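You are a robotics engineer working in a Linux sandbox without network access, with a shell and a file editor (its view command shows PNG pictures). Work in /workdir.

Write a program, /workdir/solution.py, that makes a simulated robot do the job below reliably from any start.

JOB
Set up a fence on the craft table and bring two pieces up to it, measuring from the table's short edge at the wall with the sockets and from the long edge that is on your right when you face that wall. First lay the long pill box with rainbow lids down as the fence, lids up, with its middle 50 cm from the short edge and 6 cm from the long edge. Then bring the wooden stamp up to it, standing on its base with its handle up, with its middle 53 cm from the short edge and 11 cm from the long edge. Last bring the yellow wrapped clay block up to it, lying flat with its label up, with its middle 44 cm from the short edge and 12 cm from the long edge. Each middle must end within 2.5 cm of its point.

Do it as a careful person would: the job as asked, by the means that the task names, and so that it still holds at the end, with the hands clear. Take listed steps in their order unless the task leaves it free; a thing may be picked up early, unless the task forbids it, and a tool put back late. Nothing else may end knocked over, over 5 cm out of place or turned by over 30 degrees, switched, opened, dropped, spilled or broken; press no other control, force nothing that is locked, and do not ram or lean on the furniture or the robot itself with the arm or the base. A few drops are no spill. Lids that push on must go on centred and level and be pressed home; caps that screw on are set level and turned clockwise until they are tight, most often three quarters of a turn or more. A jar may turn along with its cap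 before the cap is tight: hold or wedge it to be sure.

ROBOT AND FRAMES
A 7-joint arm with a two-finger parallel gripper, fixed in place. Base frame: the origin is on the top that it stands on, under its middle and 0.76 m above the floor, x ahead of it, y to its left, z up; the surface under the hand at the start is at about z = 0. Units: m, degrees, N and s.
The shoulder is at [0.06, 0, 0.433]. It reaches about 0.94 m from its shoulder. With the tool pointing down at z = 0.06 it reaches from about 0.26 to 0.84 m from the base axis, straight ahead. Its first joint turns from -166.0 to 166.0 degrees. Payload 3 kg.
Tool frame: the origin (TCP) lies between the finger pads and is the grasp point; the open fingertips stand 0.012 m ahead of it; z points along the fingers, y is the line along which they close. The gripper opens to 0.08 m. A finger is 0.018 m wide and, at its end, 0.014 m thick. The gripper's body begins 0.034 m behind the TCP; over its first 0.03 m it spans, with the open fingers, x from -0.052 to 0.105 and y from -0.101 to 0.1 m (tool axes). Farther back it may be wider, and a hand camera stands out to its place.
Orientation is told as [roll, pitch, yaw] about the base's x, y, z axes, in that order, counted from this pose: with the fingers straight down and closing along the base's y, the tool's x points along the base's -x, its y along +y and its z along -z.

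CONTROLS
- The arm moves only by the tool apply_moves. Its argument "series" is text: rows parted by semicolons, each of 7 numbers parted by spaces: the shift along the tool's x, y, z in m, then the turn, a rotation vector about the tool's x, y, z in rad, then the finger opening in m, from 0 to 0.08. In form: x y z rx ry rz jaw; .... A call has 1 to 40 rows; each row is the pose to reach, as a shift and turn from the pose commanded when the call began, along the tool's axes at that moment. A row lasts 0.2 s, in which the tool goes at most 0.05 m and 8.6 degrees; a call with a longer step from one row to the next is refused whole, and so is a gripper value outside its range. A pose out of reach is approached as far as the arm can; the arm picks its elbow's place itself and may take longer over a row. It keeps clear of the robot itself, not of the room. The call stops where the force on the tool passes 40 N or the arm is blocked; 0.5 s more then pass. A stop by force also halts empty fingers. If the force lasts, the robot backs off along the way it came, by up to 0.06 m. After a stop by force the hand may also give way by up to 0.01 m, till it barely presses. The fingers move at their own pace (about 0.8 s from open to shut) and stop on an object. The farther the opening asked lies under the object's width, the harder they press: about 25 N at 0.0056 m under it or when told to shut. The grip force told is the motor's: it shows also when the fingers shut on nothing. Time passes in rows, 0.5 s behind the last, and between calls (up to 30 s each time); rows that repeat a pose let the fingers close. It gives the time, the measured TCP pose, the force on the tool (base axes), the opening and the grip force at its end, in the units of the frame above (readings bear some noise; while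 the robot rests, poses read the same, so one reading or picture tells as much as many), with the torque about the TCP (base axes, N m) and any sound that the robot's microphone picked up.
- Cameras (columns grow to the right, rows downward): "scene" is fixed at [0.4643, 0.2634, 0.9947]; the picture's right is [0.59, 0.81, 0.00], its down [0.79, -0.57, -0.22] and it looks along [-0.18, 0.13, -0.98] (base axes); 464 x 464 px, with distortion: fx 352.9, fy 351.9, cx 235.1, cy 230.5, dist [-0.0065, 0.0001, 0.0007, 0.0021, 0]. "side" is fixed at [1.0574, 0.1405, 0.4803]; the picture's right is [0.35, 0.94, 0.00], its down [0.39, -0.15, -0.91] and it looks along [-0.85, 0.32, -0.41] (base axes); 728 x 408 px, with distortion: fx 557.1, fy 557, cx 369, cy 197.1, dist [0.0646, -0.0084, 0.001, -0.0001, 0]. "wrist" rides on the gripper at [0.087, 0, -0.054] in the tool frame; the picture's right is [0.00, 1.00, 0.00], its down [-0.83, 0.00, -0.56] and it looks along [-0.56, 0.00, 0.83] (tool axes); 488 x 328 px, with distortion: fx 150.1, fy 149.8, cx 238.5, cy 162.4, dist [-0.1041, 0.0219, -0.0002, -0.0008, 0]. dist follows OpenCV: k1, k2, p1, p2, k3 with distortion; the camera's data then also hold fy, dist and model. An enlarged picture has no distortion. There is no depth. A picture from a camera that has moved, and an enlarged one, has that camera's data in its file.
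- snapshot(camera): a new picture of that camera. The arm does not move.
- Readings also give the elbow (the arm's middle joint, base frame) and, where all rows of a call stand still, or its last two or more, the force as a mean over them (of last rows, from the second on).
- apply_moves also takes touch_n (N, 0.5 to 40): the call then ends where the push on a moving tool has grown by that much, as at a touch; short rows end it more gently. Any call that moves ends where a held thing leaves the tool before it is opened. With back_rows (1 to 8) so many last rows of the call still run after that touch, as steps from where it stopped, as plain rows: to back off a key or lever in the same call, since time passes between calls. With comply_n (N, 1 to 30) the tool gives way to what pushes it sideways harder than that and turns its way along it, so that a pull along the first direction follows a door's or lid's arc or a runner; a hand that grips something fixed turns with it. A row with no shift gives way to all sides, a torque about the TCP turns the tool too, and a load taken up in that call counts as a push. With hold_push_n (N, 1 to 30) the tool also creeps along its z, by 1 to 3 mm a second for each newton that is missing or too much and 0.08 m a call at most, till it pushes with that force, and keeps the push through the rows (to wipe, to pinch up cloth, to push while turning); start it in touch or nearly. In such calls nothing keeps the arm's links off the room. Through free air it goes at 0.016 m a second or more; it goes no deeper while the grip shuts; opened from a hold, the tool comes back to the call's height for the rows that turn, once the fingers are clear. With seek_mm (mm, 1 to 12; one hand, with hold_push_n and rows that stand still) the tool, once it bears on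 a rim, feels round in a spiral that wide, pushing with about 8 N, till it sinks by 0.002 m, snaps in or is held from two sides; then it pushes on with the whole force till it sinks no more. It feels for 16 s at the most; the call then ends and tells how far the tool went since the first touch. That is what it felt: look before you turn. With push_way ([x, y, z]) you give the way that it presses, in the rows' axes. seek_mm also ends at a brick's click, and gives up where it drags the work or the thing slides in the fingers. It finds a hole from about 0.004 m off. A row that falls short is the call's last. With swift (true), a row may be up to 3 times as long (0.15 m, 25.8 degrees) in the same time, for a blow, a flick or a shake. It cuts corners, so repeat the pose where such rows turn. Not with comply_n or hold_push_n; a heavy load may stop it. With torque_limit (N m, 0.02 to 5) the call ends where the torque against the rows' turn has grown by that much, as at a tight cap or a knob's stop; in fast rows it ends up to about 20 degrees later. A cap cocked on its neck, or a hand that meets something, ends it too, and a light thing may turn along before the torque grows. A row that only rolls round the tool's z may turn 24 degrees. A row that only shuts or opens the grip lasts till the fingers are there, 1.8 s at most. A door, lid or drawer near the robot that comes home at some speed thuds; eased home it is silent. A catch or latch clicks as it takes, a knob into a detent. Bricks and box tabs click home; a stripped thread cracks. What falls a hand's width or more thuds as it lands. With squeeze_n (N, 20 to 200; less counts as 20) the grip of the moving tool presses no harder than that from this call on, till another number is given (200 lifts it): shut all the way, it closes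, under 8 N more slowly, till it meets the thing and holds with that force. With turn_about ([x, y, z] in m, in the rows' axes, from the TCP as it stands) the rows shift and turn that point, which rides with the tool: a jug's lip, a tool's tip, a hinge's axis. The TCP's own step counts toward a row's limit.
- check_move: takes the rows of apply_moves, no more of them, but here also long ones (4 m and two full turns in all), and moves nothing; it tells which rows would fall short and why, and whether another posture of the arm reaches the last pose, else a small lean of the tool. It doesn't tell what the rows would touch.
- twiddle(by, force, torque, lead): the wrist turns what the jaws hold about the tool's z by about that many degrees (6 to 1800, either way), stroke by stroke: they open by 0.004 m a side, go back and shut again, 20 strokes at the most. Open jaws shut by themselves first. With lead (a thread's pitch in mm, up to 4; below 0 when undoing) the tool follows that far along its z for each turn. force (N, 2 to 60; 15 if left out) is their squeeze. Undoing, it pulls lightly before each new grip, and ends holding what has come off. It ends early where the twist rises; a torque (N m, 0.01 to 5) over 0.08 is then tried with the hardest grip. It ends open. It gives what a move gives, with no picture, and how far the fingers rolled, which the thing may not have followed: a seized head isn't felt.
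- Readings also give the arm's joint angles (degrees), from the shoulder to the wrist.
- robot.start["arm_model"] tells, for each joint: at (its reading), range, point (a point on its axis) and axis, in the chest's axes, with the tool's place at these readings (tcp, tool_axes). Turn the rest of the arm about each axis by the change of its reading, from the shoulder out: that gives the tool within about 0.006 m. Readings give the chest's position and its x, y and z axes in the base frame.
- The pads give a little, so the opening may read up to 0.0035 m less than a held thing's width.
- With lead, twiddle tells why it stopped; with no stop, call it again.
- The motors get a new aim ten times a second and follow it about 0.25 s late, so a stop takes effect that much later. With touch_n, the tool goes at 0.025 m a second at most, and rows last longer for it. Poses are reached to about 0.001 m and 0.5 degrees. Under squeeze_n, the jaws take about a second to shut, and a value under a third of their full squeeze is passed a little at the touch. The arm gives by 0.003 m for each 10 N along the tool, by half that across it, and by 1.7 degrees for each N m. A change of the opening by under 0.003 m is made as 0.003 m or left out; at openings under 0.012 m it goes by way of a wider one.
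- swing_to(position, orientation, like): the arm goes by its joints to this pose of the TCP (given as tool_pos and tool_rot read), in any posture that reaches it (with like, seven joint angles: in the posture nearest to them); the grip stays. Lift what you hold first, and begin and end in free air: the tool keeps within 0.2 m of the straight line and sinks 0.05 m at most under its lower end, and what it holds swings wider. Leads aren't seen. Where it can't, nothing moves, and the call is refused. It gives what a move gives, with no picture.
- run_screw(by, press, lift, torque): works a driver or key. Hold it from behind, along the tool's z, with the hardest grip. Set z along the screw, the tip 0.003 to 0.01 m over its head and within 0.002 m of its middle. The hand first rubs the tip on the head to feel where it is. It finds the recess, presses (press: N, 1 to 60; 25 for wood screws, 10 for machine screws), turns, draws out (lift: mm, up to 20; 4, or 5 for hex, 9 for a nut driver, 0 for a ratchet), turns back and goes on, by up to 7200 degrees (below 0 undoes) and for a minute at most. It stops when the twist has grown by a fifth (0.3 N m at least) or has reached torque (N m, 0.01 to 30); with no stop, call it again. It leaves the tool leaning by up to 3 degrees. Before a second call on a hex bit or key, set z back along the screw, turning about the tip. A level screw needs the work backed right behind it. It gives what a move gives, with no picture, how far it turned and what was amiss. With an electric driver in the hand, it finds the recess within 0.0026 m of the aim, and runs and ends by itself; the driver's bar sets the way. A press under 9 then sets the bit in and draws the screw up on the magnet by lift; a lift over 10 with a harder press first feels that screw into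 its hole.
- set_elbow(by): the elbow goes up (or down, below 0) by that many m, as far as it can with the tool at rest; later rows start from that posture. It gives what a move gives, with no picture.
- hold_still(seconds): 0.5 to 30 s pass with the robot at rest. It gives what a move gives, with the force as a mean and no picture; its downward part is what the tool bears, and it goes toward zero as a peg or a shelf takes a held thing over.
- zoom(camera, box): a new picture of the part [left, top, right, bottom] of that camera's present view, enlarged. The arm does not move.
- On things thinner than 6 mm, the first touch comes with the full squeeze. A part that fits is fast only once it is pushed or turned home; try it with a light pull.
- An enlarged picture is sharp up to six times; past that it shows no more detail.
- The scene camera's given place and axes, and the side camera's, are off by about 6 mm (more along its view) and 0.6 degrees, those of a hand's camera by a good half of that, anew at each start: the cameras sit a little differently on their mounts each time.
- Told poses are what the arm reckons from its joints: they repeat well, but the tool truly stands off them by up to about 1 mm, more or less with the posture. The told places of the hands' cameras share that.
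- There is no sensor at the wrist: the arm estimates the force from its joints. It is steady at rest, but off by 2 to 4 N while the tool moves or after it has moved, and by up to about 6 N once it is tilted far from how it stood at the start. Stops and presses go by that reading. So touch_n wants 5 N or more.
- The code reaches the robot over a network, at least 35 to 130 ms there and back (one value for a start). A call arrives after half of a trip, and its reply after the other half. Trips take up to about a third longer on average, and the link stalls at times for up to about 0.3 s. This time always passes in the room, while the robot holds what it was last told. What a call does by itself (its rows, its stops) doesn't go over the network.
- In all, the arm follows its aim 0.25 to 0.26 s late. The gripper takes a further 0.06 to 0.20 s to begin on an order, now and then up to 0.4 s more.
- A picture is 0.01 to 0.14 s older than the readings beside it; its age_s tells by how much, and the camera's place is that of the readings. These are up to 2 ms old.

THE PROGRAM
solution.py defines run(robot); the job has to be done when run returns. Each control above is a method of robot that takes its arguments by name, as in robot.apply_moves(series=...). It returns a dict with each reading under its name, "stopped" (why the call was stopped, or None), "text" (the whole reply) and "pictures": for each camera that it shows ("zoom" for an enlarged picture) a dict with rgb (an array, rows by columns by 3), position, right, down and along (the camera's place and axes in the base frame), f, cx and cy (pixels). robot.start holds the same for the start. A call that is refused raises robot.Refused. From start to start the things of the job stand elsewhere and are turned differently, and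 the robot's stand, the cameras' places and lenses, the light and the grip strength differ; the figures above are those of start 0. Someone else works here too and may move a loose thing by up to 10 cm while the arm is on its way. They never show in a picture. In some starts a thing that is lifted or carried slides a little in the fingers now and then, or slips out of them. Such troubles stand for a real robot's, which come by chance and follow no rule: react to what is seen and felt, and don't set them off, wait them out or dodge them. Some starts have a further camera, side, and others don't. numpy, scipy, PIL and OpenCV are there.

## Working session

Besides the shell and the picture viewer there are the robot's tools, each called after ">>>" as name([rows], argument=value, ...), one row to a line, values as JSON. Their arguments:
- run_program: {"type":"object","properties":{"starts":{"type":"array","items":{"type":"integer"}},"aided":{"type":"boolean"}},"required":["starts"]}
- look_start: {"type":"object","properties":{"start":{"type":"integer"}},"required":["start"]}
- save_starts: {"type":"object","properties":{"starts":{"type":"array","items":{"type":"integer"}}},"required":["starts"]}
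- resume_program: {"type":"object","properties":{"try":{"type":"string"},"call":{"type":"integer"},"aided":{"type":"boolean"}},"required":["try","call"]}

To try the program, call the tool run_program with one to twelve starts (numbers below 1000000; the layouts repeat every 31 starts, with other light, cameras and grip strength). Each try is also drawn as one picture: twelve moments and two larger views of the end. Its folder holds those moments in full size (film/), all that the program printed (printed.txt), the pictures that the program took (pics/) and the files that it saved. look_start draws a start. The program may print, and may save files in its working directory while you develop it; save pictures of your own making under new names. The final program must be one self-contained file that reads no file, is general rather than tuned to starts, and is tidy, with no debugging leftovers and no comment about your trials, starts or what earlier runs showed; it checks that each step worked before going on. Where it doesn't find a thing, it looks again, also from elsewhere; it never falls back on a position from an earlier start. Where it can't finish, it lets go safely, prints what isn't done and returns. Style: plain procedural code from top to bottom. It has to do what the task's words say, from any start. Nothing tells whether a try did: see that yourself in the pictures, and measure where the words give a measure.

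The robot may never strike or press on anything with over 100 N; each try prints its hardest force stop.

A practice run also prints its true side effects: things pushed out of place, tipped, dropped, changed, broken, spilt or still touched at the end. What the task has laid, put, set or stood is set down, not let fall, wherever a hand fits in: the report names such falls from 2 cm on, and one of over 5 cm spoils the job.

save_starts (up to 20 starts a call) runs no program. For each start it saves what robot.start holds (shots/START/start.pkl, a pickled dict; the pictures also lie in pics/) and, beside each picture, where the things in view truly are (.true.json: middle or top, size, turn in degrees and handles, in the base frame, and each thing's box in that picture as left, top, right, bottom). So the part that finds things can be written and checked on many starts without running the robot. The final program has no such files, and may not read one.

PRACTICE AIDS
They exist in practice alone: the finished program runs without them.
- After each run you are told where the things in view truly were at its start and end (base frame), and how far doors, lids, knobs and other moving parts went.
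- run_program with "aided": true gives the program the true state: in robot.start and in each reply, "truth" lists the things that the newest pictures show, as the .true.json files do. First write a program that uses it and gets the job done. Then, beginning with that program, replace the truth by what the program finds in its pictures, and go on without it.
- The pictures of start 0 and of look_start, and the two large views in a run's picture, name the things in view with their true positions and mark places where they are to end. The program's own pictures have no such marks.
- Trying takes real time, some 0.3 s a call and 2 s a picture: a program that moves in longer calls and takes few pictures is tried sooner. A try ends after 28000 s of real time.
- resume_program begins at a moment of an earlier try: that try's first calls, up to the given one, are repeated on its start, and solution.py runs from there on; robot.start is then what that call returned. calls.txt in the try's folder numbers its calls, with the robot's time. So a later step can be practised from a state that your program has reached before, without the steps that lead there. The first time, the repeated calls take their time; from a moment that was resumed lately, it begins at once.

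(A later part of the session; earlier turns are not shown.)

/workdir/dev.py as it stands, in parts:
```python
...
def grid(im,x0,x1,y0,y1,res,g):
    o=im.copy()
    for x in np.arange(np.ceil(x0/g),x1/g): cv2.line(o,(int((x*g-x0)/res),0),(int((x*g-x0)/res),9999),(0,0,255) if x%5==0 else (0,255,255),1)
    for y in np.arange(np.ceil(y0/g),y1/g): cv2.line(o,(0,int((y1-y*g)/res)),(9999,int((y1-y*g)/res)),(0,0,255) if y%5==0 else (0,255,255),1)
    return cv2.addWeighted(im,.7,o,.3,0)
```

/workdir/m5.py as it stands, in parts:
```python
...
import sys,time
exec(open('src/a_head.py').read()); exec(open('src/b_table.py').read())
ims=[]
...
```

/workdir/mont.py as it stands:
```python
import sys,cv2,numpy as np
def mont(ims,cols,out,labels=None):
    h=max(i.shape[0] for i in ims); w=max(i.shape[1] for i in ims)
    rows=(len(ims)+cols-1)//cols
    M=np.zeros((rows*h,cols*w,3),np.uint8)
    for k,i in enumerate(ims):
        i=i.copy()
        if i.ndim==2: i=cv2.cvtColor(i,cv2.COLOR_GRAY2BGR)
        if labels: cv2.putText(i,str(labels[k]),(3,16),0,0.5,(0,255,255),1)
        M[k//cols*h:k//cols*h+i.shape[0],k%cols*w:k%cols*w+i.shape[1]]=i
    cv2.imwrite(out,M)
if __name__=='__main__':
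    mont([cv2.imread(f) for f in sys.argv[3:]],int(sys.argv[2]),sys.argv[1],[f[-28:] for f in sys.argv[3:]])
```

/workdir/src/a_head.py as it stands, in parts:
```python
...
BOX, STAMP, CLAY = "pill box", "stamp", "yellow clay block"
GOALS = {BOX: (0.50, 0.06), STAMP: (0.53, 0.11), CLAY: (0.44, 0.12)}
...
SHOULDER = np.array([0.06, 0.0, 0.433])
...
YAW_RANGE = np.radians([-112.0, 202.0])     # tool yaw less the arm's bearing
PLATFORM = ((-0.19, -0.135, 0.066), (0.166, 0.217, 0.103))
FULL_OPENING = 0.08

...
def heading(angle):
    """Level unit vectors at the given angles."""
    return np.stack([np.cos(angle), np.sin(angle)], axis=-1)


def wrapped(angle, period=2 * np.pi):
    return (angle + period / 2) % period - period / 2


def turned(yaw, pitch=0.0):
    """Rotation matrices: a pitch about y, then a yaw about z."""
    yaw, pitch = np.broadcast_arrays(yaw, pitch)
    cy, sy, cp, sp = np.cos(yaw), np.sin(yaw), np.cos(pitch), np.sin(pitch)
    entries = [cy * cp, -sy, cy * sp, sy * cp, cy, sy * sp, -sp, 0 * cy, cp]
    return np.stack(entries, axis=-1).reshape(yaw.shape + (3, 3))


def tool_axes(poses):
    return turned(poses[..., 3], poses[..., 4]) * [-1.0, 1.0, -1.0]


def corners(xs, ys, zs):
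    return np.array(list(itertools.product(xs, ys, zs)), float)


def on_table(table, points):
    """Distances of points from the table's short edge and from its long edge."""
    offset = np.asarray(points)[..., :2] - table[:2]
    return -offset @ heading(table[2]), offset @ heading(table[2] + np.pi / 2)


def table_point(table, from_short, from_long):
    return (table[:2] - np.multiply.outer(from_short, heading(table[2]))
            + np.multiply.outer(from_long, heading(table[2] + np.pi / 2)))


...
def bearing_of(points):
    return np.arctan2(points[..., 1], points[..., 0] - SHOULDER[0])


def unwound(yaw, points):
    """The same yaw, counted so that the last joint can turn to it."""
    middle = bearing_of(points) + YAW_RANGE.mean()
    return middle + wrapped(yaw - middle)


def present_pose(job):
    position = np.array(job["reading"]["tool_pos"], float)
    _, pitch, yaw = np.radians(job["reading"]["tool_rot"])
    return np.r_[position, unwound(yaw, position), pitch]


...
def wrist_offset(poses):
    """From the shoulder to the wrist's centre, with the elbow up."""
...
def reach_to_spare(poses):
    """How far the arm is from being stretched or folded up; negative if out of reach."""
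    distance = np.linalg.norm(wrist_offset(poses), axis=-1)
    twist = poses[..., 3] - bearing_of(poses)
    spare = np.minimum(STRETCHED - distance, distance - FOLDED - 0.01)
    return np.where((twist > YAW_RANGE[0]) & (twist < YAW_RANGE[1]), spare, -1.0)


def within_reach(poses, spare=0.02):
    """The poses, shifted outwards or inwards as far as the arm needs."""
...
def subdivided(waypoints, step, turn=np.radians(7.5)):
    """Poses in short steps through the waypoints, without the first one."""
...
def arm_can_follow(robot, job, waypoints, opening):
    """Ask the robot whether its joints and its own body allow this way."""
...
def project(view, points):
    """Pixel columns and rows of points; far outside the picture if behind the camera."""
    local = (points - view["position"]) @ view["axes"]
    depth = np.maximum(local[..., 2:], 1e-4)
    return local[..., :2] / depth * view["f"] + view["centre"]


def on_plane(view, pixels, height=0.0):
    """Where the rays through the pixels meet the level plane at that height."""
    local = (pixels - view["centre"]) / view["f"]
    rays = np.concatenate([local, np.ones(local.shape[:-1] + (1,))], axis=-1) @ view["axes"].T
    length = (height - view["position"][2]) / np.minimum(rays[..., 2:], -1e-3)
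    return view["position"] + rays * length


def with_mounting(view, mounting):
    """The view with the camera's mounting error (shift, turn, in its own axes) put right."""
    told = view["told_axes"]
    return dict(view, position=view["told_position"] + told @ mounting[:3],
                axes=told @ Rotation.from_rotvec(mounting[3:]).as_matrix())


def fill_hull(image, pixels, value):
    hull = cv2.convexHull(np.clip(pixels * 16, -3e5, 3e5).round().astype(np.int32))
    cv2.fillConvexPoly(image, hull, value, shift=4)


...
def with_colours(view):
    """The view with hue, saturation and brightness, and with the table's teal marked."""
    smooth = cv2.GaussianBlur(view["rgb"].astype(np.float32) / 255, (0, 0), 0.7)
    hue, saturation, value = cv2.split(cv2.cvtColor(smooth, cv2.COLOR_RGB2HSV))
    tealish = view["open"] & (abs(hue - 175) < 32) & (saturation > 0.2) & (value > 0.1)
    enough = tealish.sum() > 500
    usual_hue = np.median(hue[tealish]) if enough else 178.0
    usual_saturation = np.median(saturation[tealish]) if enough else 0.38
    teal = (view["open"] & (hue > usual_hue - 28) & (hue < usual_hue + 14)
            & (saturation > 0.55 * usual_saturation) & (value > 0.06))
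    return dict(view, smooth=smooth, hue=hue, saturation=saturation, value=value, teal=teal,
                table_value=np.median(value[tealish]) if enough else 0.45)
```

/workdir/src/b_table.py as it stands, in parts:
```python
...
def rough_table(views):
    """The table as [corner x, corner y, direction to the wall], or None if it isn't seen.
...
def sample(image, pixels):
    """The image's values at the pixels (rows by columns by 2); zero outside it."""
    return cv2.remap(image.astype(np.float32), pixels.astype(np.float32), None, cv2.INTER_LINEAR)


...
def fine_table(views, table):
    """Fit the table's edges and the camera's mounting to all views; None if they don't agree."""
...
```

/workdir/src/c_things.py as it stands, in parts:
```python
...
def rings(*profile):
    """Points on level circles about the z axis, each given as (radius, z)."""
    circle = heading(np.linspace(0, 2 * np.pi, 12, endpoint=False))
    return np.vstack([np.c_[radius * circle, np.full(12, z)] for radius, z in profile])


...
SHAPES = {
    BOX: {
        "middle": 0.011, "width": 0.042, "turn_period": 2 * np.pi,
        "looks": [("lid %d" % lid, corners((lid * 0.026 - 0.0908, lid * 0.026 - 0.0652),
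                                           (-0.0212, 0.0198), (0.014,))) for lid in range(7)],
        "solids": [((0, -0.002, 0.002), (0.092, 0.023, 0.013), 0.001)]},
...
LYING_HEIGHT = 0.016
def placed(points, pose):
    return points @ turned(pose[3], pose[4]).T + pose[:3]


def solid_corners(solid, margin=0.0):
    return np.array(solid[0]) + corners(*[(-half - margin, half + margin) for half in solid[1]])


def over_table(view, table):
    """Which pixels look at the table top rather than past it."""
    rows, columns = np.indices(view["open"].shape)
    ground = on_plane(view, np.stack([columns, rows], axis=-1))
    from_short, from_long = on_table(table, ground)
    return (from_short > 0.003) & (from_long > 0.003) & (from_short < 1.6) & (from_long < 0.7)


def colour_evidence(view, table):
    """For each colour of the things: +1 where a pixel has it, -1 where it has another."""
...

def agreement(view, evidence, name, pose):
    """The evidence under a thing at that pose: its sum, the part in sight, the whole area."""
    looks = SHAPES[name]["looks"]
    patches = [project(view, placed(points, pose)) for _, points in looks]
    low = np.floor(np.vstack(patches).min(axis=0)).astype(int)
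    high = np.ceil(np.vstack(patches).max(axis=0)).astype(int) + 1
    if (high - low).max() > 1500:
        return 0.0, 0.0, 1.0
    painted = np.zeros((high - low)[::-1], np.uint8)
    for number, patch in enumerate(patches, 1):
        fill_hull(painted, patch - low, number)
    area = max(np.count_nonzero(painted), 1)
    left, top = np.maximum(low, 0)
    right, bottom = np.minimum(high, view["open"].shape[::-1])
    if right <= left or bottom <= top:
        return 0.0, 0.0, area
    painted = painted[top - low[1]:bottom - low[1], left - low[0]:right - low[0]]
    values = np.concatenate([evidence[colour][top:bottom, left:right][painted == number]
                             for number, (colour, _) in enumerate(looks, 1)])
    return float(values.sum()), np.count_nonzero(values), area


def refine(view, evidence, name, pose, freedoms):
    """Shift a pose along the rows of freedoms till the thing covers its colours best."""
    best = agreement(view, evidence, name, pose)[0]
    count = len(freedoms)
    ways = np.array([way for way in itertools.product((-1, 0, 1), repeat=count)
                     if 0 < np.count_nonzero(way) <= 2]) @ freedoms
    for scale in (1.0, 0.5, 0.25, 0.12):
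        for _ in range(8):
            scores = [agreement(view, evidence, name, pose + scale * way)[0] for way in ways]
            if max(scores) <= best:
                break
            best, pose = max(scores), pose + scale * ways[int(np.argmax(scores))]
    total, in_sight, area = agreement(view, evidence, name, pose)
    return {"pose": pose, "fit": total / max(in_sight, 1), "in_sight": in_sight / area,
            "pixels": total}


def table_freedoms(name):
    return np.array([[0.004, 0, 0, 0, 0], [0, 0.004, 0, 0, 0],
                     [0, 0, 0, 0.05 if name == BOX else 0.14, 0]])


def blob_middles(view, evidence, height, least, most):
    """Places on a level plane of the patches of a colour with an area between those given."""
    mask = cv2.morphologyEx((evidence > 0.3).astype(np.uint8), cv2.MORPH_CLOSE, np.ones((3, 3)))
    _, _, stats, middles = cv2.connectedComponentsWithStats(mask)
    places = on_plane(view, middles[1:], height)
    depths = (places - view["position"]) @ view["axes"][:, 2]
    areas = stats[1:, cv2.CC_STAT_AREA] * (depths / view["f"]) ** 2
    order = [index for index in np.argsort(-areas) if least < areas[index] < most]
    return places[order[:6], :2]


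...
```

```bash
cd /workdir; python3 - <<'E'
s=open('src/c_things.py').read()
s=s.replace('def agreement(view, evidence, name, pose)','def agreement(view, name, pose)').replace('agreement(view, evidence, ','agreement(view, ')
s=s.replace('''    values = np.concatenate([evidence[colour][top:bottom, left:right][painted == number]
''','''    values = np.concatenate([view["evidence"][colour][top:bottom, left:right][painted == number]
''')
s=s.replace('def refine(view, evidence, name','def refine(view, name')
i=s.index('def blob_middles')
s=s[:i]+'''def blob_middles(view, colour, height, least, most):
    """Places on a level plane of the patches of a colour with an area between those given."""
    mask = (view["evidence"][colour] > 0.3).astype(np.uint8)
    mask = cv2.morphologyEx(mask, cv2.MORPH_CLOSE, np.ones((3, 3)))
    _, _, stats, middles = cv2.connectedComponentsWithStats(mask)
    places = on_plane(view, middles[1:], height)
    depths = (places - view["position"]) @ view["axes"][:, 2]
    areas = stats[1:, cv2.CC_STAT_AREA] * (depths / view["f"]) ** 2
    order = [index for index in np.argsort(-areas) if least < areas[index] < most]
    return places[order[:6], :2]


def first_guesses(view, name):
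    """Poses worth trying for a thing, one list for each way in which it may rest."""
    middle = SHAPES[name]["middle"]
    yaws = np.linspace(0, 2 * np.pi, 24, endpoint=False)
    if name == BOX:
        return [[np.r_[place - (lid - 3) * 0.026 * heading(yaw), middle, yaw, 0.0]
                 for lid in (0, 3, 5, 6)
                 for place in blob_middles(view, "lid %d" % lid, 0.025, 1e-4, 4e-3)[:3]
                 for yaw in yaws]]
    if name == CLAY:
        return [[np.r_[place + shift * heading(yaw + np.pi / 2), middle, yaw, 0.0]
                 for place in blob_middles(view, "yellow", 0.012, 1.5e-4, 9e-3)
                 for yaw in yaws[:12] for shift in (-0.018, 0.0, 0.018)]]
    standing = [np.r_[place, middle, yaw, 0.0] for height in (0.02, 0.035, 0.05)
                for place in blob_middles(view, "wood", height, 3e-4, 2e-2)
                for yaw in yaws[:12:2]]
    lying = [np.r_[place + 0.005 * heading(yaw), LYING_HEIGHT, yaw, np.pi / 2]
             for place in blob_middles(view, "wood", LYING_HEIGHT, 3e-4, 2e-2) for yaw in yaws]
    return [standing, lying]


def convincing(sighting):
    return sighting["fit"] > 0.5 and sighting["in_sight"] > 0.5 and sighting["pixels"] > 60


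def sightings_of(view, name, table):
    """The best sighting of a thing in a view for each way in which it may rest."""
    sightings = []
    for guesses in first_guesses(view, name):
        guesses.sort(key=lambda guess: -agreement(view, name, guess)[0])
        tried = [refine(view, name, guess, table_freedoms(name)) for guess in guesses[:3]]
        tried = [sighting for sighting in tried if convincing(sighting)
                 and min(on_table(table, sighting["pose"])) > -0.01
                 and on_table(table, sighting["pose"])[1] < 0.6]
        if tried:
            sightings.append(max(tried, key=lambda sighting: sighting["pixels"]))
    return sightings


def support(views, name, pose):
    """How well several views bear out a pose; tells a standing stamp from a lying one."""
    shares = [agreement(view, name, pose) for view in views]
    return sum(max(total / area, 0.0) for total, _, area in shares)


def silhouette(view, pose, solids, margin=0.0):
    mask = np.zeros(view["open"].shape, np.uint8)
    for solid in solids:
        points = placed(solid_corners(solid, margin), pose)
        depths = (points - view["position"]) @ view["axes"][:, 2]
        if depths.max() > 0.02:
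            points += np.maximum(0.02 - depths, 0.0)[:, None] * view["axes"][:, 2]
            fill_hull(mask, project(view, points), 1)
    return mask > 0


def read_view(view, table, earlier):
    """Note in the view which of the things show where; none is found inside another."""
    view["evidence"] = colour_evidence(view, table)
    view["sightings"] = {}
    for name, covered in ((BOX, ("wood", "yellow")), (CLAY, ("wood",)), (STAMP, ())):
        sightings = sightings_of(view, name, table)
        if sightings:
            best = max(sightings, key=lambda one: support([view, *earlier], name, one["pose"]))
            view["sightings"][name] = best
            taken = silhouette(view, best["pose"], SHAPES[name]["solids"])
            for colour in covered:
                view["evidence"][colour][taken] = 0.0
'''
open('src/c_things.py','w').write(s)
s=open('src/a_head.py').read()
s=s.replace('''PLATFORM = ((-0.19, -0.135, 0.066), (0.166, 0.217, 0.103))
''','''ROBOT_SOLIDS = [((-0.012, 0.041, 0.085), (0.178, 0.176, 0.018), 0.001),     # the stand's plate
                ((0.0, 0.0, 0.0), (0.14, 0.14, 0.1), 0.09),                 # its foot
                ((0.04, 0.0, 0.3), (0.1, 0.085, 0.22), 0.06)]               # the arm's column
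''')
open('src/a_head.py','w').write(s)
E
cat > src/d_map.py <<'E'


# ---------------------------------------------------------------- the clutter

VOXEL = 0.004
MAP_START = np.array([0.04, 0.0, 0.004])    # from the short edge, from the long edge, height
MAP_SHAPE = (290, 150, 38)
FLAT_HEIGHT = 0.009
WALL_SOLIDS = [((0.0, 0.37, 0.3), (0.06, 0.8, 0.5), 0.001),     # the wall with its plugs
               ((0.0, 0.37, 0.6), (0.16, 0.8, 0.37), 0.001)]    # its shelf


def map_layer(table, height):
    """The base-frame points of one level layer of the map."""
    from_short, from_long = np.indices(MAP_SHAPE[:2]) * VOXEL + MAP_START[:2, None, None]
    return np.dstack([table_point(table, from_short, from_long), np.full(MAP_SHAPE[:2], height)])


def bare_table(view):
    """Pixels of the table top itself, its stains and specks included."""
    stain = ((view["hue"] > 56) & (view["hue"] < 165) & (view["saturation"] > 0.16)
             & (view["saturation"] < 0.5) & view["open"])
    teal = view["teal"] & ((view["hue"] < view["table_hue"] + 9) | (view["saturation"] < 0.55))
    bare = cv2.morphologyEx((teal | stain).astype(np.uint8), cv2.MORPH_CLOSE, np.ones((4, 4)),
                            borderValue=1)
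    return cv2.erode(bare, np.ones((3, 3))) > 0


def flat_things(views, table):
    """For each view, the cells in which it sees a flat thing just as another view does."""
    fine = cv2.resize(map_layer(table, FLAT_HEIGHT - 0.002), None, fx=2, fy=2)
    textures, covered = [], []
    for view in views:
        pixels = project(view, fine)
        grey = np.log(sample(view["smooth"].mean(axis=-1), pixels) + 0.02)
        textures.append(cv2.GaussianBlur(grey, (0, 0), 1) - cv2.GaussianBlur(grey, (0, 0), 4))
        covered.append(sample(view["open"] & ~view["teal"], pixels) > 0.9)
    flats = np.zeros((len(views),) + fine.shape[:2], bool)
    for first, second in itertools.combinations(range(len(views)), 2):
        if np.linalg.norm(views[first]["position"] - views[second]["position"]) > 0.1:
            one, other = textures[first], textures[second]
            both, ones, others = (cv2.blur(product, (15, 15))
                                  for product in (one * other, one * one, other * other))
            alike = covered[first] & covered[second] & (both > 0.6 * np.sqrt(ones * others + 1e-12))
            flats[[first, second]] |= alike
    wide = [cv2.morphologyEx(flat.astype(np.uint8), cv2.MORPH_OPEN, np.ones((21, 21)))
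            for flat in flats]
    return [flat[::2, ::2] for flat in wide]


def clutter_distances(views, table):
    """Distances to whatever else stands on the table, on the map's grid.

    A voxel is free if some view sees the table through it, and filled if that
    is not so and two views see something there other than the robot or the things.
    """
    free = np.zeros(MAP_SHAPE, bool)
    hits = np.zeros(MAP_SHAPE, np.uint8)
    heights = MAP_START[2] + VOXEL * np.arange(MAP_SHAPE[2])
    ground = map_layer(table, 0.0)
    for view, flat in zip(views, flat_things(views, table)):
        known = silhouette(view, np.zeros(5), ROBOT_SOLIDS, 0.008)
        for name, pose in view["things"].items():
            known |= silhouette(view, pose, SHAPES[name]["solids"], 0.005)
        rows, columns = np.indices(known.shape)
        cells = on_plane(view, np.stack([columns, rows], axis=-1), FLAT_HEIGHT - 0.002)
        cells = (np.dstack(on_table(table, cells)) - MAP_START[:2]) / VOXEL
        on_flat = sample(flat, cells[..., ::-1]) > 0.99
        usable = view["open"] & ~known & over_table(view, table)
        bare = bare_table(view) & usable
        dark = view["value"] < 0.2 * view["table_value"]
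        kinds = np.select([bare, usable & on_flat, usable & ~dark], [1, 2, 3], 0).astype(np.uint8)
        for level, height in enumerate(heights):
            pixels = project(view, ground + [0, 0, height]).astype(np.float32)
            kind = cv2.remap(kinds, pixels, None, cv2.INTER_NEAREST)
            free[..., level] |= (kind == 1) | ((kind == 2) & (height > FLAT_HEIGHT))
            hits[..., level] += kind > 1
    filled = np.logical_and.accumulate((hits >= 2) & ~free, axis=2)
    if not filled.any():
        return np.ones(MAP_SHAPE, np.float32)
    return (ndimage.distance_transform_edt(~filled) * VOXEL - VOXEL / 2).astype(np.float32)


def solid_distance(points, solids):
    """Distances from points to the nearest of some rounded boxes; negative inside."""
    nearest = np.inf
    for middle, half, radius in solids:
        beyond = abs(points - middle) - (np.array(half) - radius)
        outside = np.linalg.norm(np.maximum(beyond, 0.0), axis=-1)
        nearest = np.minimum(nearest, outside + np.minimum(beyond.max(axis=-1), 0.0) - radius)
    return nearest


def free_space(job, points, others):
    """Distances from points to the clutter, the wall, the robot's body and the other things."""
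    local = np.stack([*on_table(job["table"], points), points[..., 2]], axis=-1)
    cells = np.moveaxis((local - MAP_START) / VOXEL, -1, 0)
    distance = ndimage.map_coordinates(job["clutter"], cells, order=1, mode="nearest")
    distance = distance + np.maximum(cells[2] - MAP_SHAPE[2], 0.0) * VOXEL
    distance = np.minimum(distance, solid_distance(local, WALL_SOLIDS))
    distance = np.minimum(distance, solid_distance(points, ROBOT_SOLIDS))
    for name, pose in others.items():
        about = (points - pose[:3]) @ turned(pose[3], pose[4])
        distance = np.minimum(distance, solid_distance(about, SHAPES[name]["solids"]))
    return distance


def box_points(middle, half, spacing):
    """Points on the faces of a box."""
    lines = [np.linspace(-size, size, int(np.ceil(2 * size / spacing)) + 1) for size in half]
    points = corners(*lines)
    return points[(abs(points) > np.array(half) - 1e-9).any(axis=1)] + middle


def hand_body_points():
    """Points on the hand without its fingers: body, block, camera with its stalk, and wrist."""
    across = np.linspace(-0.101, 0.101, 15)
    body = [corners((-0.019, 0.0, 0.019), across, (-0.034,))]
    for back in (0.05, 0.068, 0.088, 0.11):
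        half = 0.019 + (back - 0.034) * 0.13
        body += [corners((-half, half), across, (-back,)),
                 corners((0.0,), (-0.101, 0.101), (-back,))]
    block = box_points((-0.04, 0.0, -0.064), (0.012, 0.017, 0.019), 0.02)
    camera = box_points((0, 0, 0), (0.0135,) * 3, 0.02) @ turned(0.0, -0.59).T + (0.094, 0, -0.066)
    stalk = np.linspace((0.04, 0.0, -0.084), (0.08, 0.0, -0.068), 4)
    wrist = rings((0.05, -0.125), (0.055, -0.17), (0.06, -0.23), (0.06, -0.29))
    return np.vstack(body + [block, camera, stalk, wrist])


def finger_points(opening):
    outline = [(0.0, 0.012), (0.007, 0.012), (0.0145, 0.012), (0.0145, 0.003), (0.0145, -0.006),
               (0.018, -0.013), (0.022, -0.02), (0.026, -0.027), (0.0, -0.006)]
    return np.array([(x, side * (opening / 2 + out), z) for side in (-1, 1)
                     for out, z in outline for x in (-0.009, 0.0, 0.009)])


HAND_BODY = hand_body_points()
BODY_MARGIN = 0.003


def clearance(job, poses, opening, others, load=None):
    """For each tool pose, the least gap around the hand and its load (points in tool axes)."""
    fingers = finger_points(opening)
    points = np.vstack([HAND_BODY, fingers] + ([] if load is None else [load]))
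    world = np.einsum("nij,pj->npi", tool_axes(poses), points) + poses[:, None, :3]
    gaps = free_space(job, world, others)
    body = slice(len(HAND_BODY))
    gaps[:, body] = np.minimum(gaps[:, body], world[:, body, 2]) - BODY_MARGIN
    return gaps.min(axis=1)
E
cat > src/e_plan.py <<'E'


# ---------------------------------------------------------------- planning

TIP_GAP = 0.0025        # between the fingertips and the table in a grip
KNOB = 0.0205           # the stamp is held this far above its middle
HOVER = 0.11
LIFTS = (0.025, 0.04, 0.06, 0.1)
PICK_OPENINGS = {BOX: (0.074, 0.06), STAMP: (0.07, 0.046), CLAY: (0.08, 0.07, 0.062)}
RELEASE_OPENINGS = {BOX: 0.06, STAMP: 0.048, CLAY: 0.059}
# The fence lies a little towards the edge, to leave room for a finger behind it.
AIMS = {BOX: (0.50, 0.056), STAMP: (0.533, 0.11), CLAY: (0.44, 0.12)}


def gap_cost(gap):
    gap = np.maximum(gap, -0.02)
    tight = np.where(gap > 0, 40 * np.exp(-gap / 0.0025), 40 - 4e4 * gap)
    return tight + 3 * np.exp(-gap / 0.01)


def reach_cost(poses):
    spare = reach_to_spare(poses)
    wrist_radius = np.sum(wrist_offset(poses)[..., :2] * heading(bearing_of(poses)), axis=-1)
    cramped = (np.maximum(0.19 - wrist_radius, 0.0) / 0.02) ** 2
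    return np.where(spare > 0.0005, 12 * np.exp(-np.maximum(spare, 0) / 0.005) + cramped, np.inf)


def grips(name, pose):
    """Ways to hold a thing as [side, offset, pitch], and what each costs by itself."""
    pitches = np.radians([-25, -15, -8, 0, 8, 15, 20, 25, 30, 37, 45])
    if name == BOX:
        ways = corners((0, np.pi), np.linspace(-0.07, 0.07, 15), pitches[:-2])
        return ways, (ways[:, 1] / 0.025) ** 2 + (ways[:, 2] / 0.17) ** 2
    if name == CLAY:
        ways = corners(np.arange(4) * np.pi / 2, np.linspace(-0.025, 0.025, 11), pitches)
        return ways, (ways[:, 1] / 0.007) ** 2 + (ways[:, 2] / 0.26) ** 2
    if pose[4] == 0:
        ways = corners(np.arange(16) * np.pi / 8, (0.0,), pitches[:-1])
        return ways, (ways[:, 2] / 0.2) ** 2
    leans = np.radians([-15, 0, 15, 30, 45, 55, 62])
    ways = np.vstack([corners((0.0,), (0.0,), leans - np.pi / 2),
                      corners((np.pi,), (0.0,), leans[:4] + np.pi / 2)])
    return ways, np.zeros(len(ways))


def tool_poses(name, ways, poses):
    """The tool's poses when it holds the thing at these poses in these ways."""
    side, offset, pitch = np.moveaxis(ways, -1, 0)
    yaw = poses[..., 3] + side
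    pitch = pitch + poses[..., 4] * np.round(np.cos(side))
    if name == STAMP:
        position = poses[..., :3] + turned(poses[..., 3], poses[..., 4])[..., 2] * KNOB
    else:
        position = poses[..., :3] * [1.0, 1.0, 0.0]
    level = position[..., :2] + offset[..., None] * heading(yaw)
    lowest = 0.012 * np.cos(pitch) + 0.009 * abs(np.sin(pitch)) + TIP_GAP
    height = np.maximum(position[..., 2], lowest)
    return np.concatenate([level, np.stack([height, unwound(yaw, level), pitch], -1)], axis=-1)


def goal_places(job, name):
    """Poses for a thing at and close to its point, and what each costs."""
    steps = np.array([-0.009, -0.0045, 0.0, 0.0045, 0.009, 0.0135])
    turns = {BOX: (0.0, np.pi),
             STAMP: np.pi / 2 + np.radians([0, 180, 12, -12, 192, 168]),
             CLAY: np.radians(np.arange(0, 360, 15))}[name]
    options = corners(steps, steps, turns)
    options = options[np.hypot(options[:, 0], options[:, 1]) < (0.0065 if name == BOX else 0.0145)]
    middles = table_point(job["table"], *(options[:, :2] + AIMS[name]).T)
    poses = np.c_[middles, np.full(len(options), SHAPES[name]["middle"]),
                  job["table"][2] + options[:, 2], np.zeros(len(options))]
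    askew = wrapped(options[:, 2], np.pi / 2)
    tabs_inward = (name == BOX) & (options[:, 2] > 0)
    costs = (np.hypot(options[:, 0], options[:, 1]) / 0.005) ** 2 + (askew / 0.2) ** 2
    return poses, costs + 4 * tabs_inward


def spare_places(job, name):
    """Poses on open table, in easy reach and off the goals, and what each costs."""
    table, now = job["table"], job["things"][name]
    spots = table_point(table, *corners(np.arange(0.3, 1.0, 0.03), np.arange(0.1, 0.34, 0.03),
                                        (0.0,))[:, :2].T)
    radius = np.linalg.norm(spots - SHOULDER[:2], axis=1)
    distance = np.linalg.norm(spots - now[:2], axis=1)
    others = other_things(job, name)
    goals = {other: goal_places(job, other)[0][0] for other in GOALS if other != name}
    probe = np.c_[spots, np.full(len(spots), 0.01)]
    room = free_space(job, probe, others)
    room_above = free_space(job, probe + [0, 0, 0.05], others)
    off_goals = np.min([np.linalg.norm(spots - goal[:2], axis=1) for goal in goals.values()], 0)
    costs = (((radius - 0.52) / 0.12) ** 2 + 6 * distance + 60 * np.maximum(0.09 - room, 0)
             + 100 * np.maximum(0.06 - room_above, 0) + 50 * (distance < 0.04)
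             + (0 if name == BOX else 200 * np.maximum(0.17 - off_goals, 0)))
    poses, pose_costs = [], []
    for index in np.argsort(costs)[:30]:
        for turn in (0, 2) if name == BOX else range(4):
            yaw = table[2] + turn * np.pi / 2
            poses.append([*spots[index], SHAPES[name]["middle"], yaw, 0.0])
            pose_costs.append(costs[index])
        if now[4] != 0:
            poses.append([*spots[index], LYING_HEIGHT, bearing_of(spots[index]) + np.pi, now[4]])
            pose_costs.append(costs[index] + 25)
    return np.array(poses), np.array(pose_costs)


def other_things(job, *names):
    return {name: pose for name, pose in job["things"].items() if name not in names}


def raised(poses, height):
    return poses + [0, 0, height, 0, 0]


def way_up(pose):
    """From a grip's pose straight up off the thing, then on to a pose to look from."""
    return np.array([raised(pose, 0.035), within_reach(raised(pose, 0.065), 0.004),
                     within_reach(raised(pose, HOVER), 0.012)])


def load_points(name, pose, tool):
    """Points on a thing's surface, in the axes of the tool that holds it."""
    points = np.vstack([box_points(middle, np.array(half) - 0.2 * radius, 0.016)
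                        for middle, half, radius in SHAPES[name]["solids"]])
    return (placed(points, pose) - tool[:3]) @ tool_axes(tool)


def standing_cost(job, poses, opening, others):
    """What it costs to bring the open hand down to these poses, or up from them."""
    gaps = [clearance(job, raised(poses, height), opening, others) for height in (0, 0.018, 0.036)]
    gaps.append(clearance(job, within_reach(raised(poses, 0.065), 0.004), opening, others))
    return gap_cost(np.min(gaps, axis=0))


def ranked_transfers(job, name, places, place_costs, others, count=40):
    """The cheapest ways to take a thing to one of the places, each with another grip."""
    pose = job["things"][name]
    ways, costs = grips(name, pose)
    picks = tool_poses(name, ways, pose[None])
    costs = costs + reach_cost(picks) + reach_cost(raised(picks, 0.035))
    usable = np.isfinite(costs)
    ways, costs, picks = ways[usable], costs[usable], picks[usable]
    if not len(ways):
        return []
    by_opening = np.array([standing_cost(job, picks, opening, {**others, name: pose})
                           for opening in PICK_OPENINGS[name]])
    costs = costs + by_opening.min(axis=0)
    puts = tool_poses(name, ways[:, None], places[None])
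    bounds = (costs[:, None] + place_costs + reach_cost(puts)
              + 0.5 * abs(puts[..., 3] - picks[:, None, 3])
              + np.where(abs(puts[..., 4]) > 1.1, np.inf, 0.0))
    order = np.argsort(bounds, axis=None)
    order = order[np.isfinite(bounds.ravel()[order])][:6000]
    room = [gap_cost(free_space(job, placed(load_points(name, place * 0, UPRIGHT) * [-1, 1, -1],
                                            place), others).min()) for place in places]
    best = {}
    for batch in np.array_split(order, max(len(order) // 150, 1)):
        found = sorted(plan["cost"] for plan in best.values())
        if not len(batch) or (found and bounds.flat[batch[0]] > min(found[0] + 15, found[-1])
                              and len(found) >= 8):
            break
        rows, columns = np.unravel_index(batch, bounds.shape)
        totals = (bounds[rows, columns] + np.take(room, columns)
                  + standing_cost(job, puts[rows, columns], RELEASE_OPENINGS[name], others))
        for row, column, total in zip(rows, columns, totals):
            if row not in best or total < best[row]["cost"]:
                best[row] = {"name": name, "cost": total, "pick": picks[row],
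                             "put": puts[row, column], "place": places[column],
                             "opening": PICK_OPENINGS[name][by_opening[:, row].argmin()]}
    return sorted(best.values(), key=lambda plan: plan["cost"])[:count]


UPRIGHT = np.zeros(5)


def carrying_way(job, plan):
    """The lowest, shortest clear way for the held thing, as waypoints; None if there is none."""
    name, pick, put = plan["name"], plan["pick"], plan["put"]
    load = load_points(name, job["things"][name], pick)
    others = other_things(job, name)
    chance = np.random.default_rng(0)
    routes = [np.array([pick, put])]
    for count in [1] * 60 + [2] * 60:
        vias = pick + np.sort(chance.uniform(0, 1, (count, 1)), axis=0) * (put - pick)
        vias[:, :2] += chance.normal(0, 0.07, (count, 2))
        vias[:, 3] = pick[3] + np.sort(chance.uniform(-0.3, 1.3, count).clip(0, 1)) * (put - pick)[3]
        routes.append(np.vstack([pick, within_reach(vias, 0.01), put]))
    options = [(150 * lift + 8 * np.linalg.norm(np.diff(route[:, :2], axis=0), axis=1).sum()
                + 0.3 * len(route), raised(route, lift)) for route in routes for lift in LIFTS]
    best_cost, best_route = np.inf, None
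    for cost, route in sorted(options, key=lambda option: option[0]):
        if cost >= best_cost:
            break
        poses = np.vstack([route[0], subdivided(route, 0.015, 0.12)])
        if reach_to_spare(poses).min() < 0.0003:
            continue
        middles = poses[:, :3] + tool_axes(poses) @ load.mean(axis=0)
        from_edge = on_table(job["table"], middles)[1]
        cost += 400 * np.maximum(np.minimum(0.07, from_edge[[0, -1]].min()) - from_edge, 0).max()
        cost += 60 * np.maximum(0.06 - from_edge, 0).mean()
        if cost < best_cost:
            ends = [raised(end, height) for end, top in ((pick, route[0]), (put, route[-1]))
                    for height in np.arange(0.04, top[2] - end[2], 0.02)]
            gaps = clearance(job, np.vstack([poses, *ends]), SHAPES[name]["width"], others, load)
            cost += gap_cost(gaps.min() - 0.002)
        if cost < best_cost:
            best_cost, best_route = cost, route
    return best_route if best_cost < 70 else None


def free_ways(job, goal):
    """Ways for the empty hand to a pose in free air, the direct and clear ones first."""
    start = present_pose(job)
    goal = np.r_[goal[:3], unwound(goal[3], goal), goal[4]]
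    ways = [[goal]]
    for height in (0.17, 0.26):
        ends = [within_reach(np.r_[pose[:2], max(pose[2], height), pose[3:]])
                for pose in (start, goal)]
        ways.append(ends + [goal])
        middles = [np.r_[SHOULDER[:2] + 0.5 * heading(bearing_of(pose)), pose[2:]] for pose in ends]
        ways.append([ends[0], *middles, ends[1], goal])
    clear = []
    for way in ways:
        poses = subdivided([start, *way], 0.02, 0.15)
        gaps = clearance(job, np.vstack([start, poses]), FULL_OPENING, job["things"])
        if gaps.min() > min(0.025, gaps[0] - 0.002, gaps[-1] - 0.002):
            clear.append(way)
    return clear or ways[-1:]


def first_workable(robot, job, plans):
    """The first of the plans that has a clear way and that the arm can follow."""
    for plan in plans:
        down, up = way_up(plan["pick"])[::-1], way_up(plan["put"])
        there = next((way for way in free_ways(job, down[0])[:3] if arm_can_follow(
            robot, job, [*way, *down[1:], plan["pick"]], plan["opening"])), None)
        route = None if there is None else carrying_way(job, plan)
        if route is not None and arm_can_follow(
                robot, job, [*there, *down[1:], plan["pick"], *route, plan["put"], *up],
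                RELEASE_OPENINGS[plan["name"]]):
            return dict(plan, route=route)
    return None


def plan_step(robot, job, name):
    """The next transfer for a thing: to its goal, or first to a spare place.

    Where another of the things is in the way, that one is put aside first.
    """
    places, costs = goal_places(job, name)
    others = other_things(job, name)
    direct = ranked_transfers(job, name, places, costs, others)
    choices = [(plan["cost"], dict(plan, final=True)) for plan in direct]
    if not direct or direct[0]["cost"] > 20:
        easy = dict(job, things={**job["things"], name: spare_places(job, name)[0][0]})
        later = ranked_transfers(easy, name, places, costs, others)
        if later and job["detours"][name] < 3:
            choices += [(plan["cost"] + later[0]["cost"] + 8, plan) for plan in
                        ranked_transfers(job, name, *spare_places(job, name), others)]
        for other in others:
            freed = ranked_transfers(job, name, places, costs, other_things(job, name, other))
            if freed and job["detours"][other] < 2:
                extra = freed[0]["cost"] + (60 if is_in_place(job, other) else 12)
                if not choices or extra < min(cost for cost, _ in choices):
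                    choices += [(plan["cost"] + extra, plan) for plan in ranked_transfers(
                        job, other, *spare_places(job, other), other_things(job, other))]
    choices.sort(key=lambda choice: choice[0])
    return first_workable(robot, job, [plan for _, plan in choices if plan["cost"] < 150])


def miss_of(job, name):
    """How far a thing's middle is from its point."""
    return float(np.linalg.norm(np.subtract(on_table(job["table"], job["things"][name]),
                                            GOALS[name])))


def is_in_place(job, name, within=0.017):
    pose = job["things"][name]
    in_line = name != BOX or abs(wrapped(pose[3] - job["table"][2], np.pi)) < 0.1
    return miss_of(job, name) < within and pose[4] == 0 and in_line
E
python3 - <<'E'
s=open('src/a_head.py').read()
s=s.replace('''teal=teal,
                table_value=''','''teal=teal,
                table_hue=usual_hue, table_value=''')
open('src/a_head.py','w').write(s)
E
cat > m8.py <<'E'
from dev import *
import sys,time
for f in ('a_head','b_table','c_things','d_map','e_plan'): exec(open(f'src/{f}.py').read())
ims=[]
for s in (1,6,17):
    t,n0,V=pickle.load(open(f'runs/006_start{s}/survey.pkl','rb'))
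    V=[with_colours(with_mounting(v,np.zeros(6))) for v in V]
    t,m=fine_table(V,rough_table(V[1:3])); V=[with_mounting(v,m) for v in V]
    for i,v in enumerate(V): read_view(v,t,V[:i])
    things={}
    for n in GOALS:
        c=[v['sightings'][n]['pose'] for v in V if n in v['sightings']]
        things[n]=max(c,key=lambda p:support(V,n,p))
    for v in V: v['things']=things
    t0=time.time(); D=clutter_distances(V,t); print(time.time()-t0)
    H=(D<0).sum(2)*.004
    im=cv2.applyColorMap(np.clip(H/.1*255,0,255).astype('u1').T,cv2.COLORMAP_JET); im[H.T==0]=40
    ims.append(cv2.resize(im,None,fx=2,fy=2,interpolation=0))
    pickle.dump({'table':t,'things':things,'clutter':D},open(f'viz/job{s}.pkl','wb'))
mont(ims,2,'viz/a.png')
E
python3 m8.py
```

```text
3.0668556690216064
2.2118639945983887
2.2073206901550293
```

View /workdir/viz/a.png

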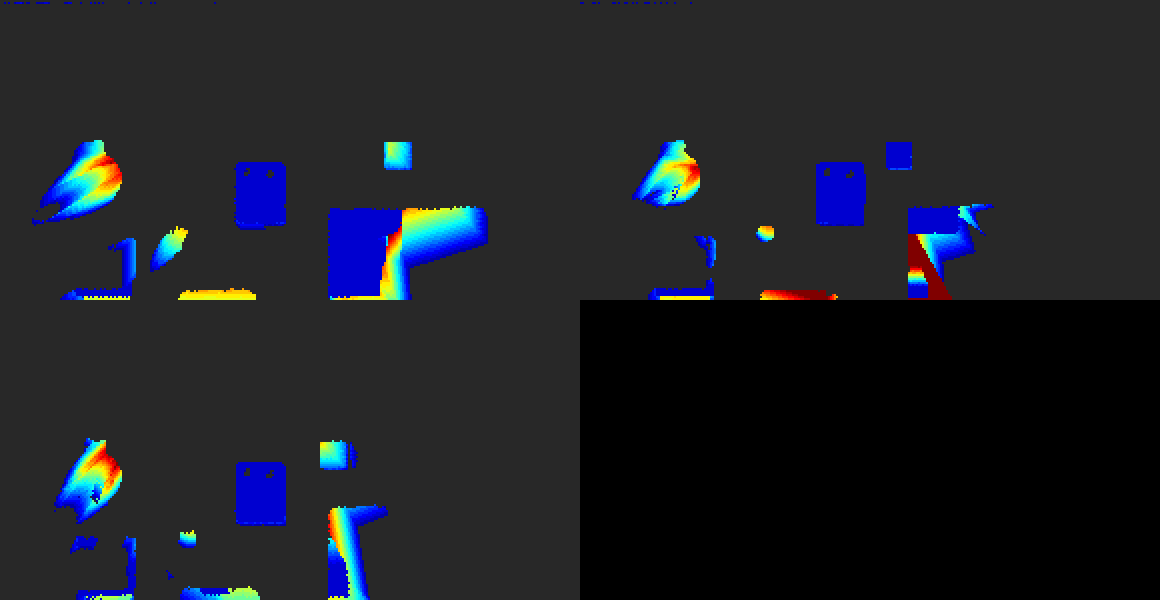

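```bash
cd /workdir; ls -la . src runs viz | head -100; wc -l src/*.py
```

```text
.:
total 96
drwxr-xr-x  8 agent agent  4096 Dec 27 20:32 .
drwxr-xr-x 22 root  root   4096 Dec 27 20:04 ..
-rw-r--r--  1 agent agent  1806 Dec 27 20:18 dev.py
-rw-r--r--  1 agent agent  1078 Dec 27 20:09 lib0.py
-rw-r--r--  1 agent agent  1578 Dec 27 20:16 m1.py
-rw-r--r--  1 agent agent  1209 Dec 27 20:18 m2.py
-rw-r--r--  1 agent agent   218 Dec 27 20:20 m3.py
-rw-r--r--  1 agent agent   582 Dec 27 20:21 m4.py
-rw-r--r--  1 agent agent  1579 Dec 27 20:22 m5.py
-rw-r--r--  1 agent agent  1421 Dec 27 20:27 m6.py
-rw-r--r--  1 agent agent   918 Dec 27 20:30 m7.py
-rw-r--r--  1 agent agent   963 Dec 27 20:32 m8.py
-rw-r--r--  1 agent agent   621 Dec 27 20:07 mont.py
drwxr-xr-x  2 agent agent  4096 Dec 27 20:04 pics
drwxr-xr-x  9 agent agent  4096 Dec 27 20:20 runs
drwxr-xr-x 22 agent agent  4096 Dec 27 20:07 shots
-rw-r--r--  1 agent agent 14254 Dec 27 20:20 solution.py
drwxr-xr-x  2 agent agent  4096 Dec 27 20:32 src
drwxr-xr-x  3 agent agent  4096 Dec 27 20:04 start0
-rw-r--r--  1 agent agent  1440 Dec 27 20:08 tab.py
drwxr-xr-x  2 agent agent  4096 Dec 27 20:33 viz

runs:
total 36
drwxr-xr-x 9 agent agent 4096 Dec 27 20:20 .
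drwxr-xr-x 8 agent agent 4096 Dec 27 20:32 ..
drwxr-xr-x 4 agent agent 4096 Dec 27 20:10 002_start0
drwxr-xr-x 4 agent agent 4096 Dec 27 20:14 003_start0
drwxr-xr-x 4 agent agent 4096 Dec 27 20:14 004_start0
drwxr-xr-x 4 agent agent 4096 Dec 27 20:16 005_start0
drwxr-xr-x 4 agent agent 4096 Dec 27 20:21 006_start1
drwxr-xr-x 4 agent agent 4096 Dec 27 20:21 006_start17
drwxr-xr-x 4 agent agent 4096 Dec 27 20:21 006_start6

src:
total 68
drwxr-xr-x 2 agent agent  4096 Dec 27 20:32 .
drwxr-xr-x 8 agent agent  4096 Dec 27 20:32 ..
-rw-r--r-- 1 agent agent 10954 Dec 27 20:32 a_head.py
-rw-r--r-- 1 agent agent  5791 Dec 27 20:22 b_table.py
-rw-r--r-- 1 agent agent  9741 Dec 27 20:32 c_things.py
-rw-r--r-- 1 agent agent  7555 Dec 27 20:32 d_map.py
-rw-r--r-- 1 agent agent 14011 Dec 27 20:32 e_plan.py
-rw-r--r-- 1 agent agent  1459 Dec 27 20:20 z_probe.py

viz:
total 27580
drwxr-xr-x 2 agent agent    4096 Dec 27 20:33 .
drwxr-xr-x 8 agent agent    4096 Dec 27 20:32 ..
-rw-r--r-- 1 agent agent   36484 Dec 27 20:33 a.png
-rw-r--r-- 1 agent agent 8349508 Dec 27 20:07 b.png
-rw-r--r-- 1 agent agent 6612537 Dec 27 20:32 job1.pkl
-rw-r--r-- 1 agent agent 6612537 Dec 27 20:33 job17.pkl
-rw-r--r-- 1 agent agent 6612537 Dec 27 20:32 job6.pkl
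  255 src/a_head.py
  120 src/b_table.py
  201 src/c_things.py
  149 src/d_map.py
  279 src/e_plan.py
   25 src/z_probe.py
 1029 total
```

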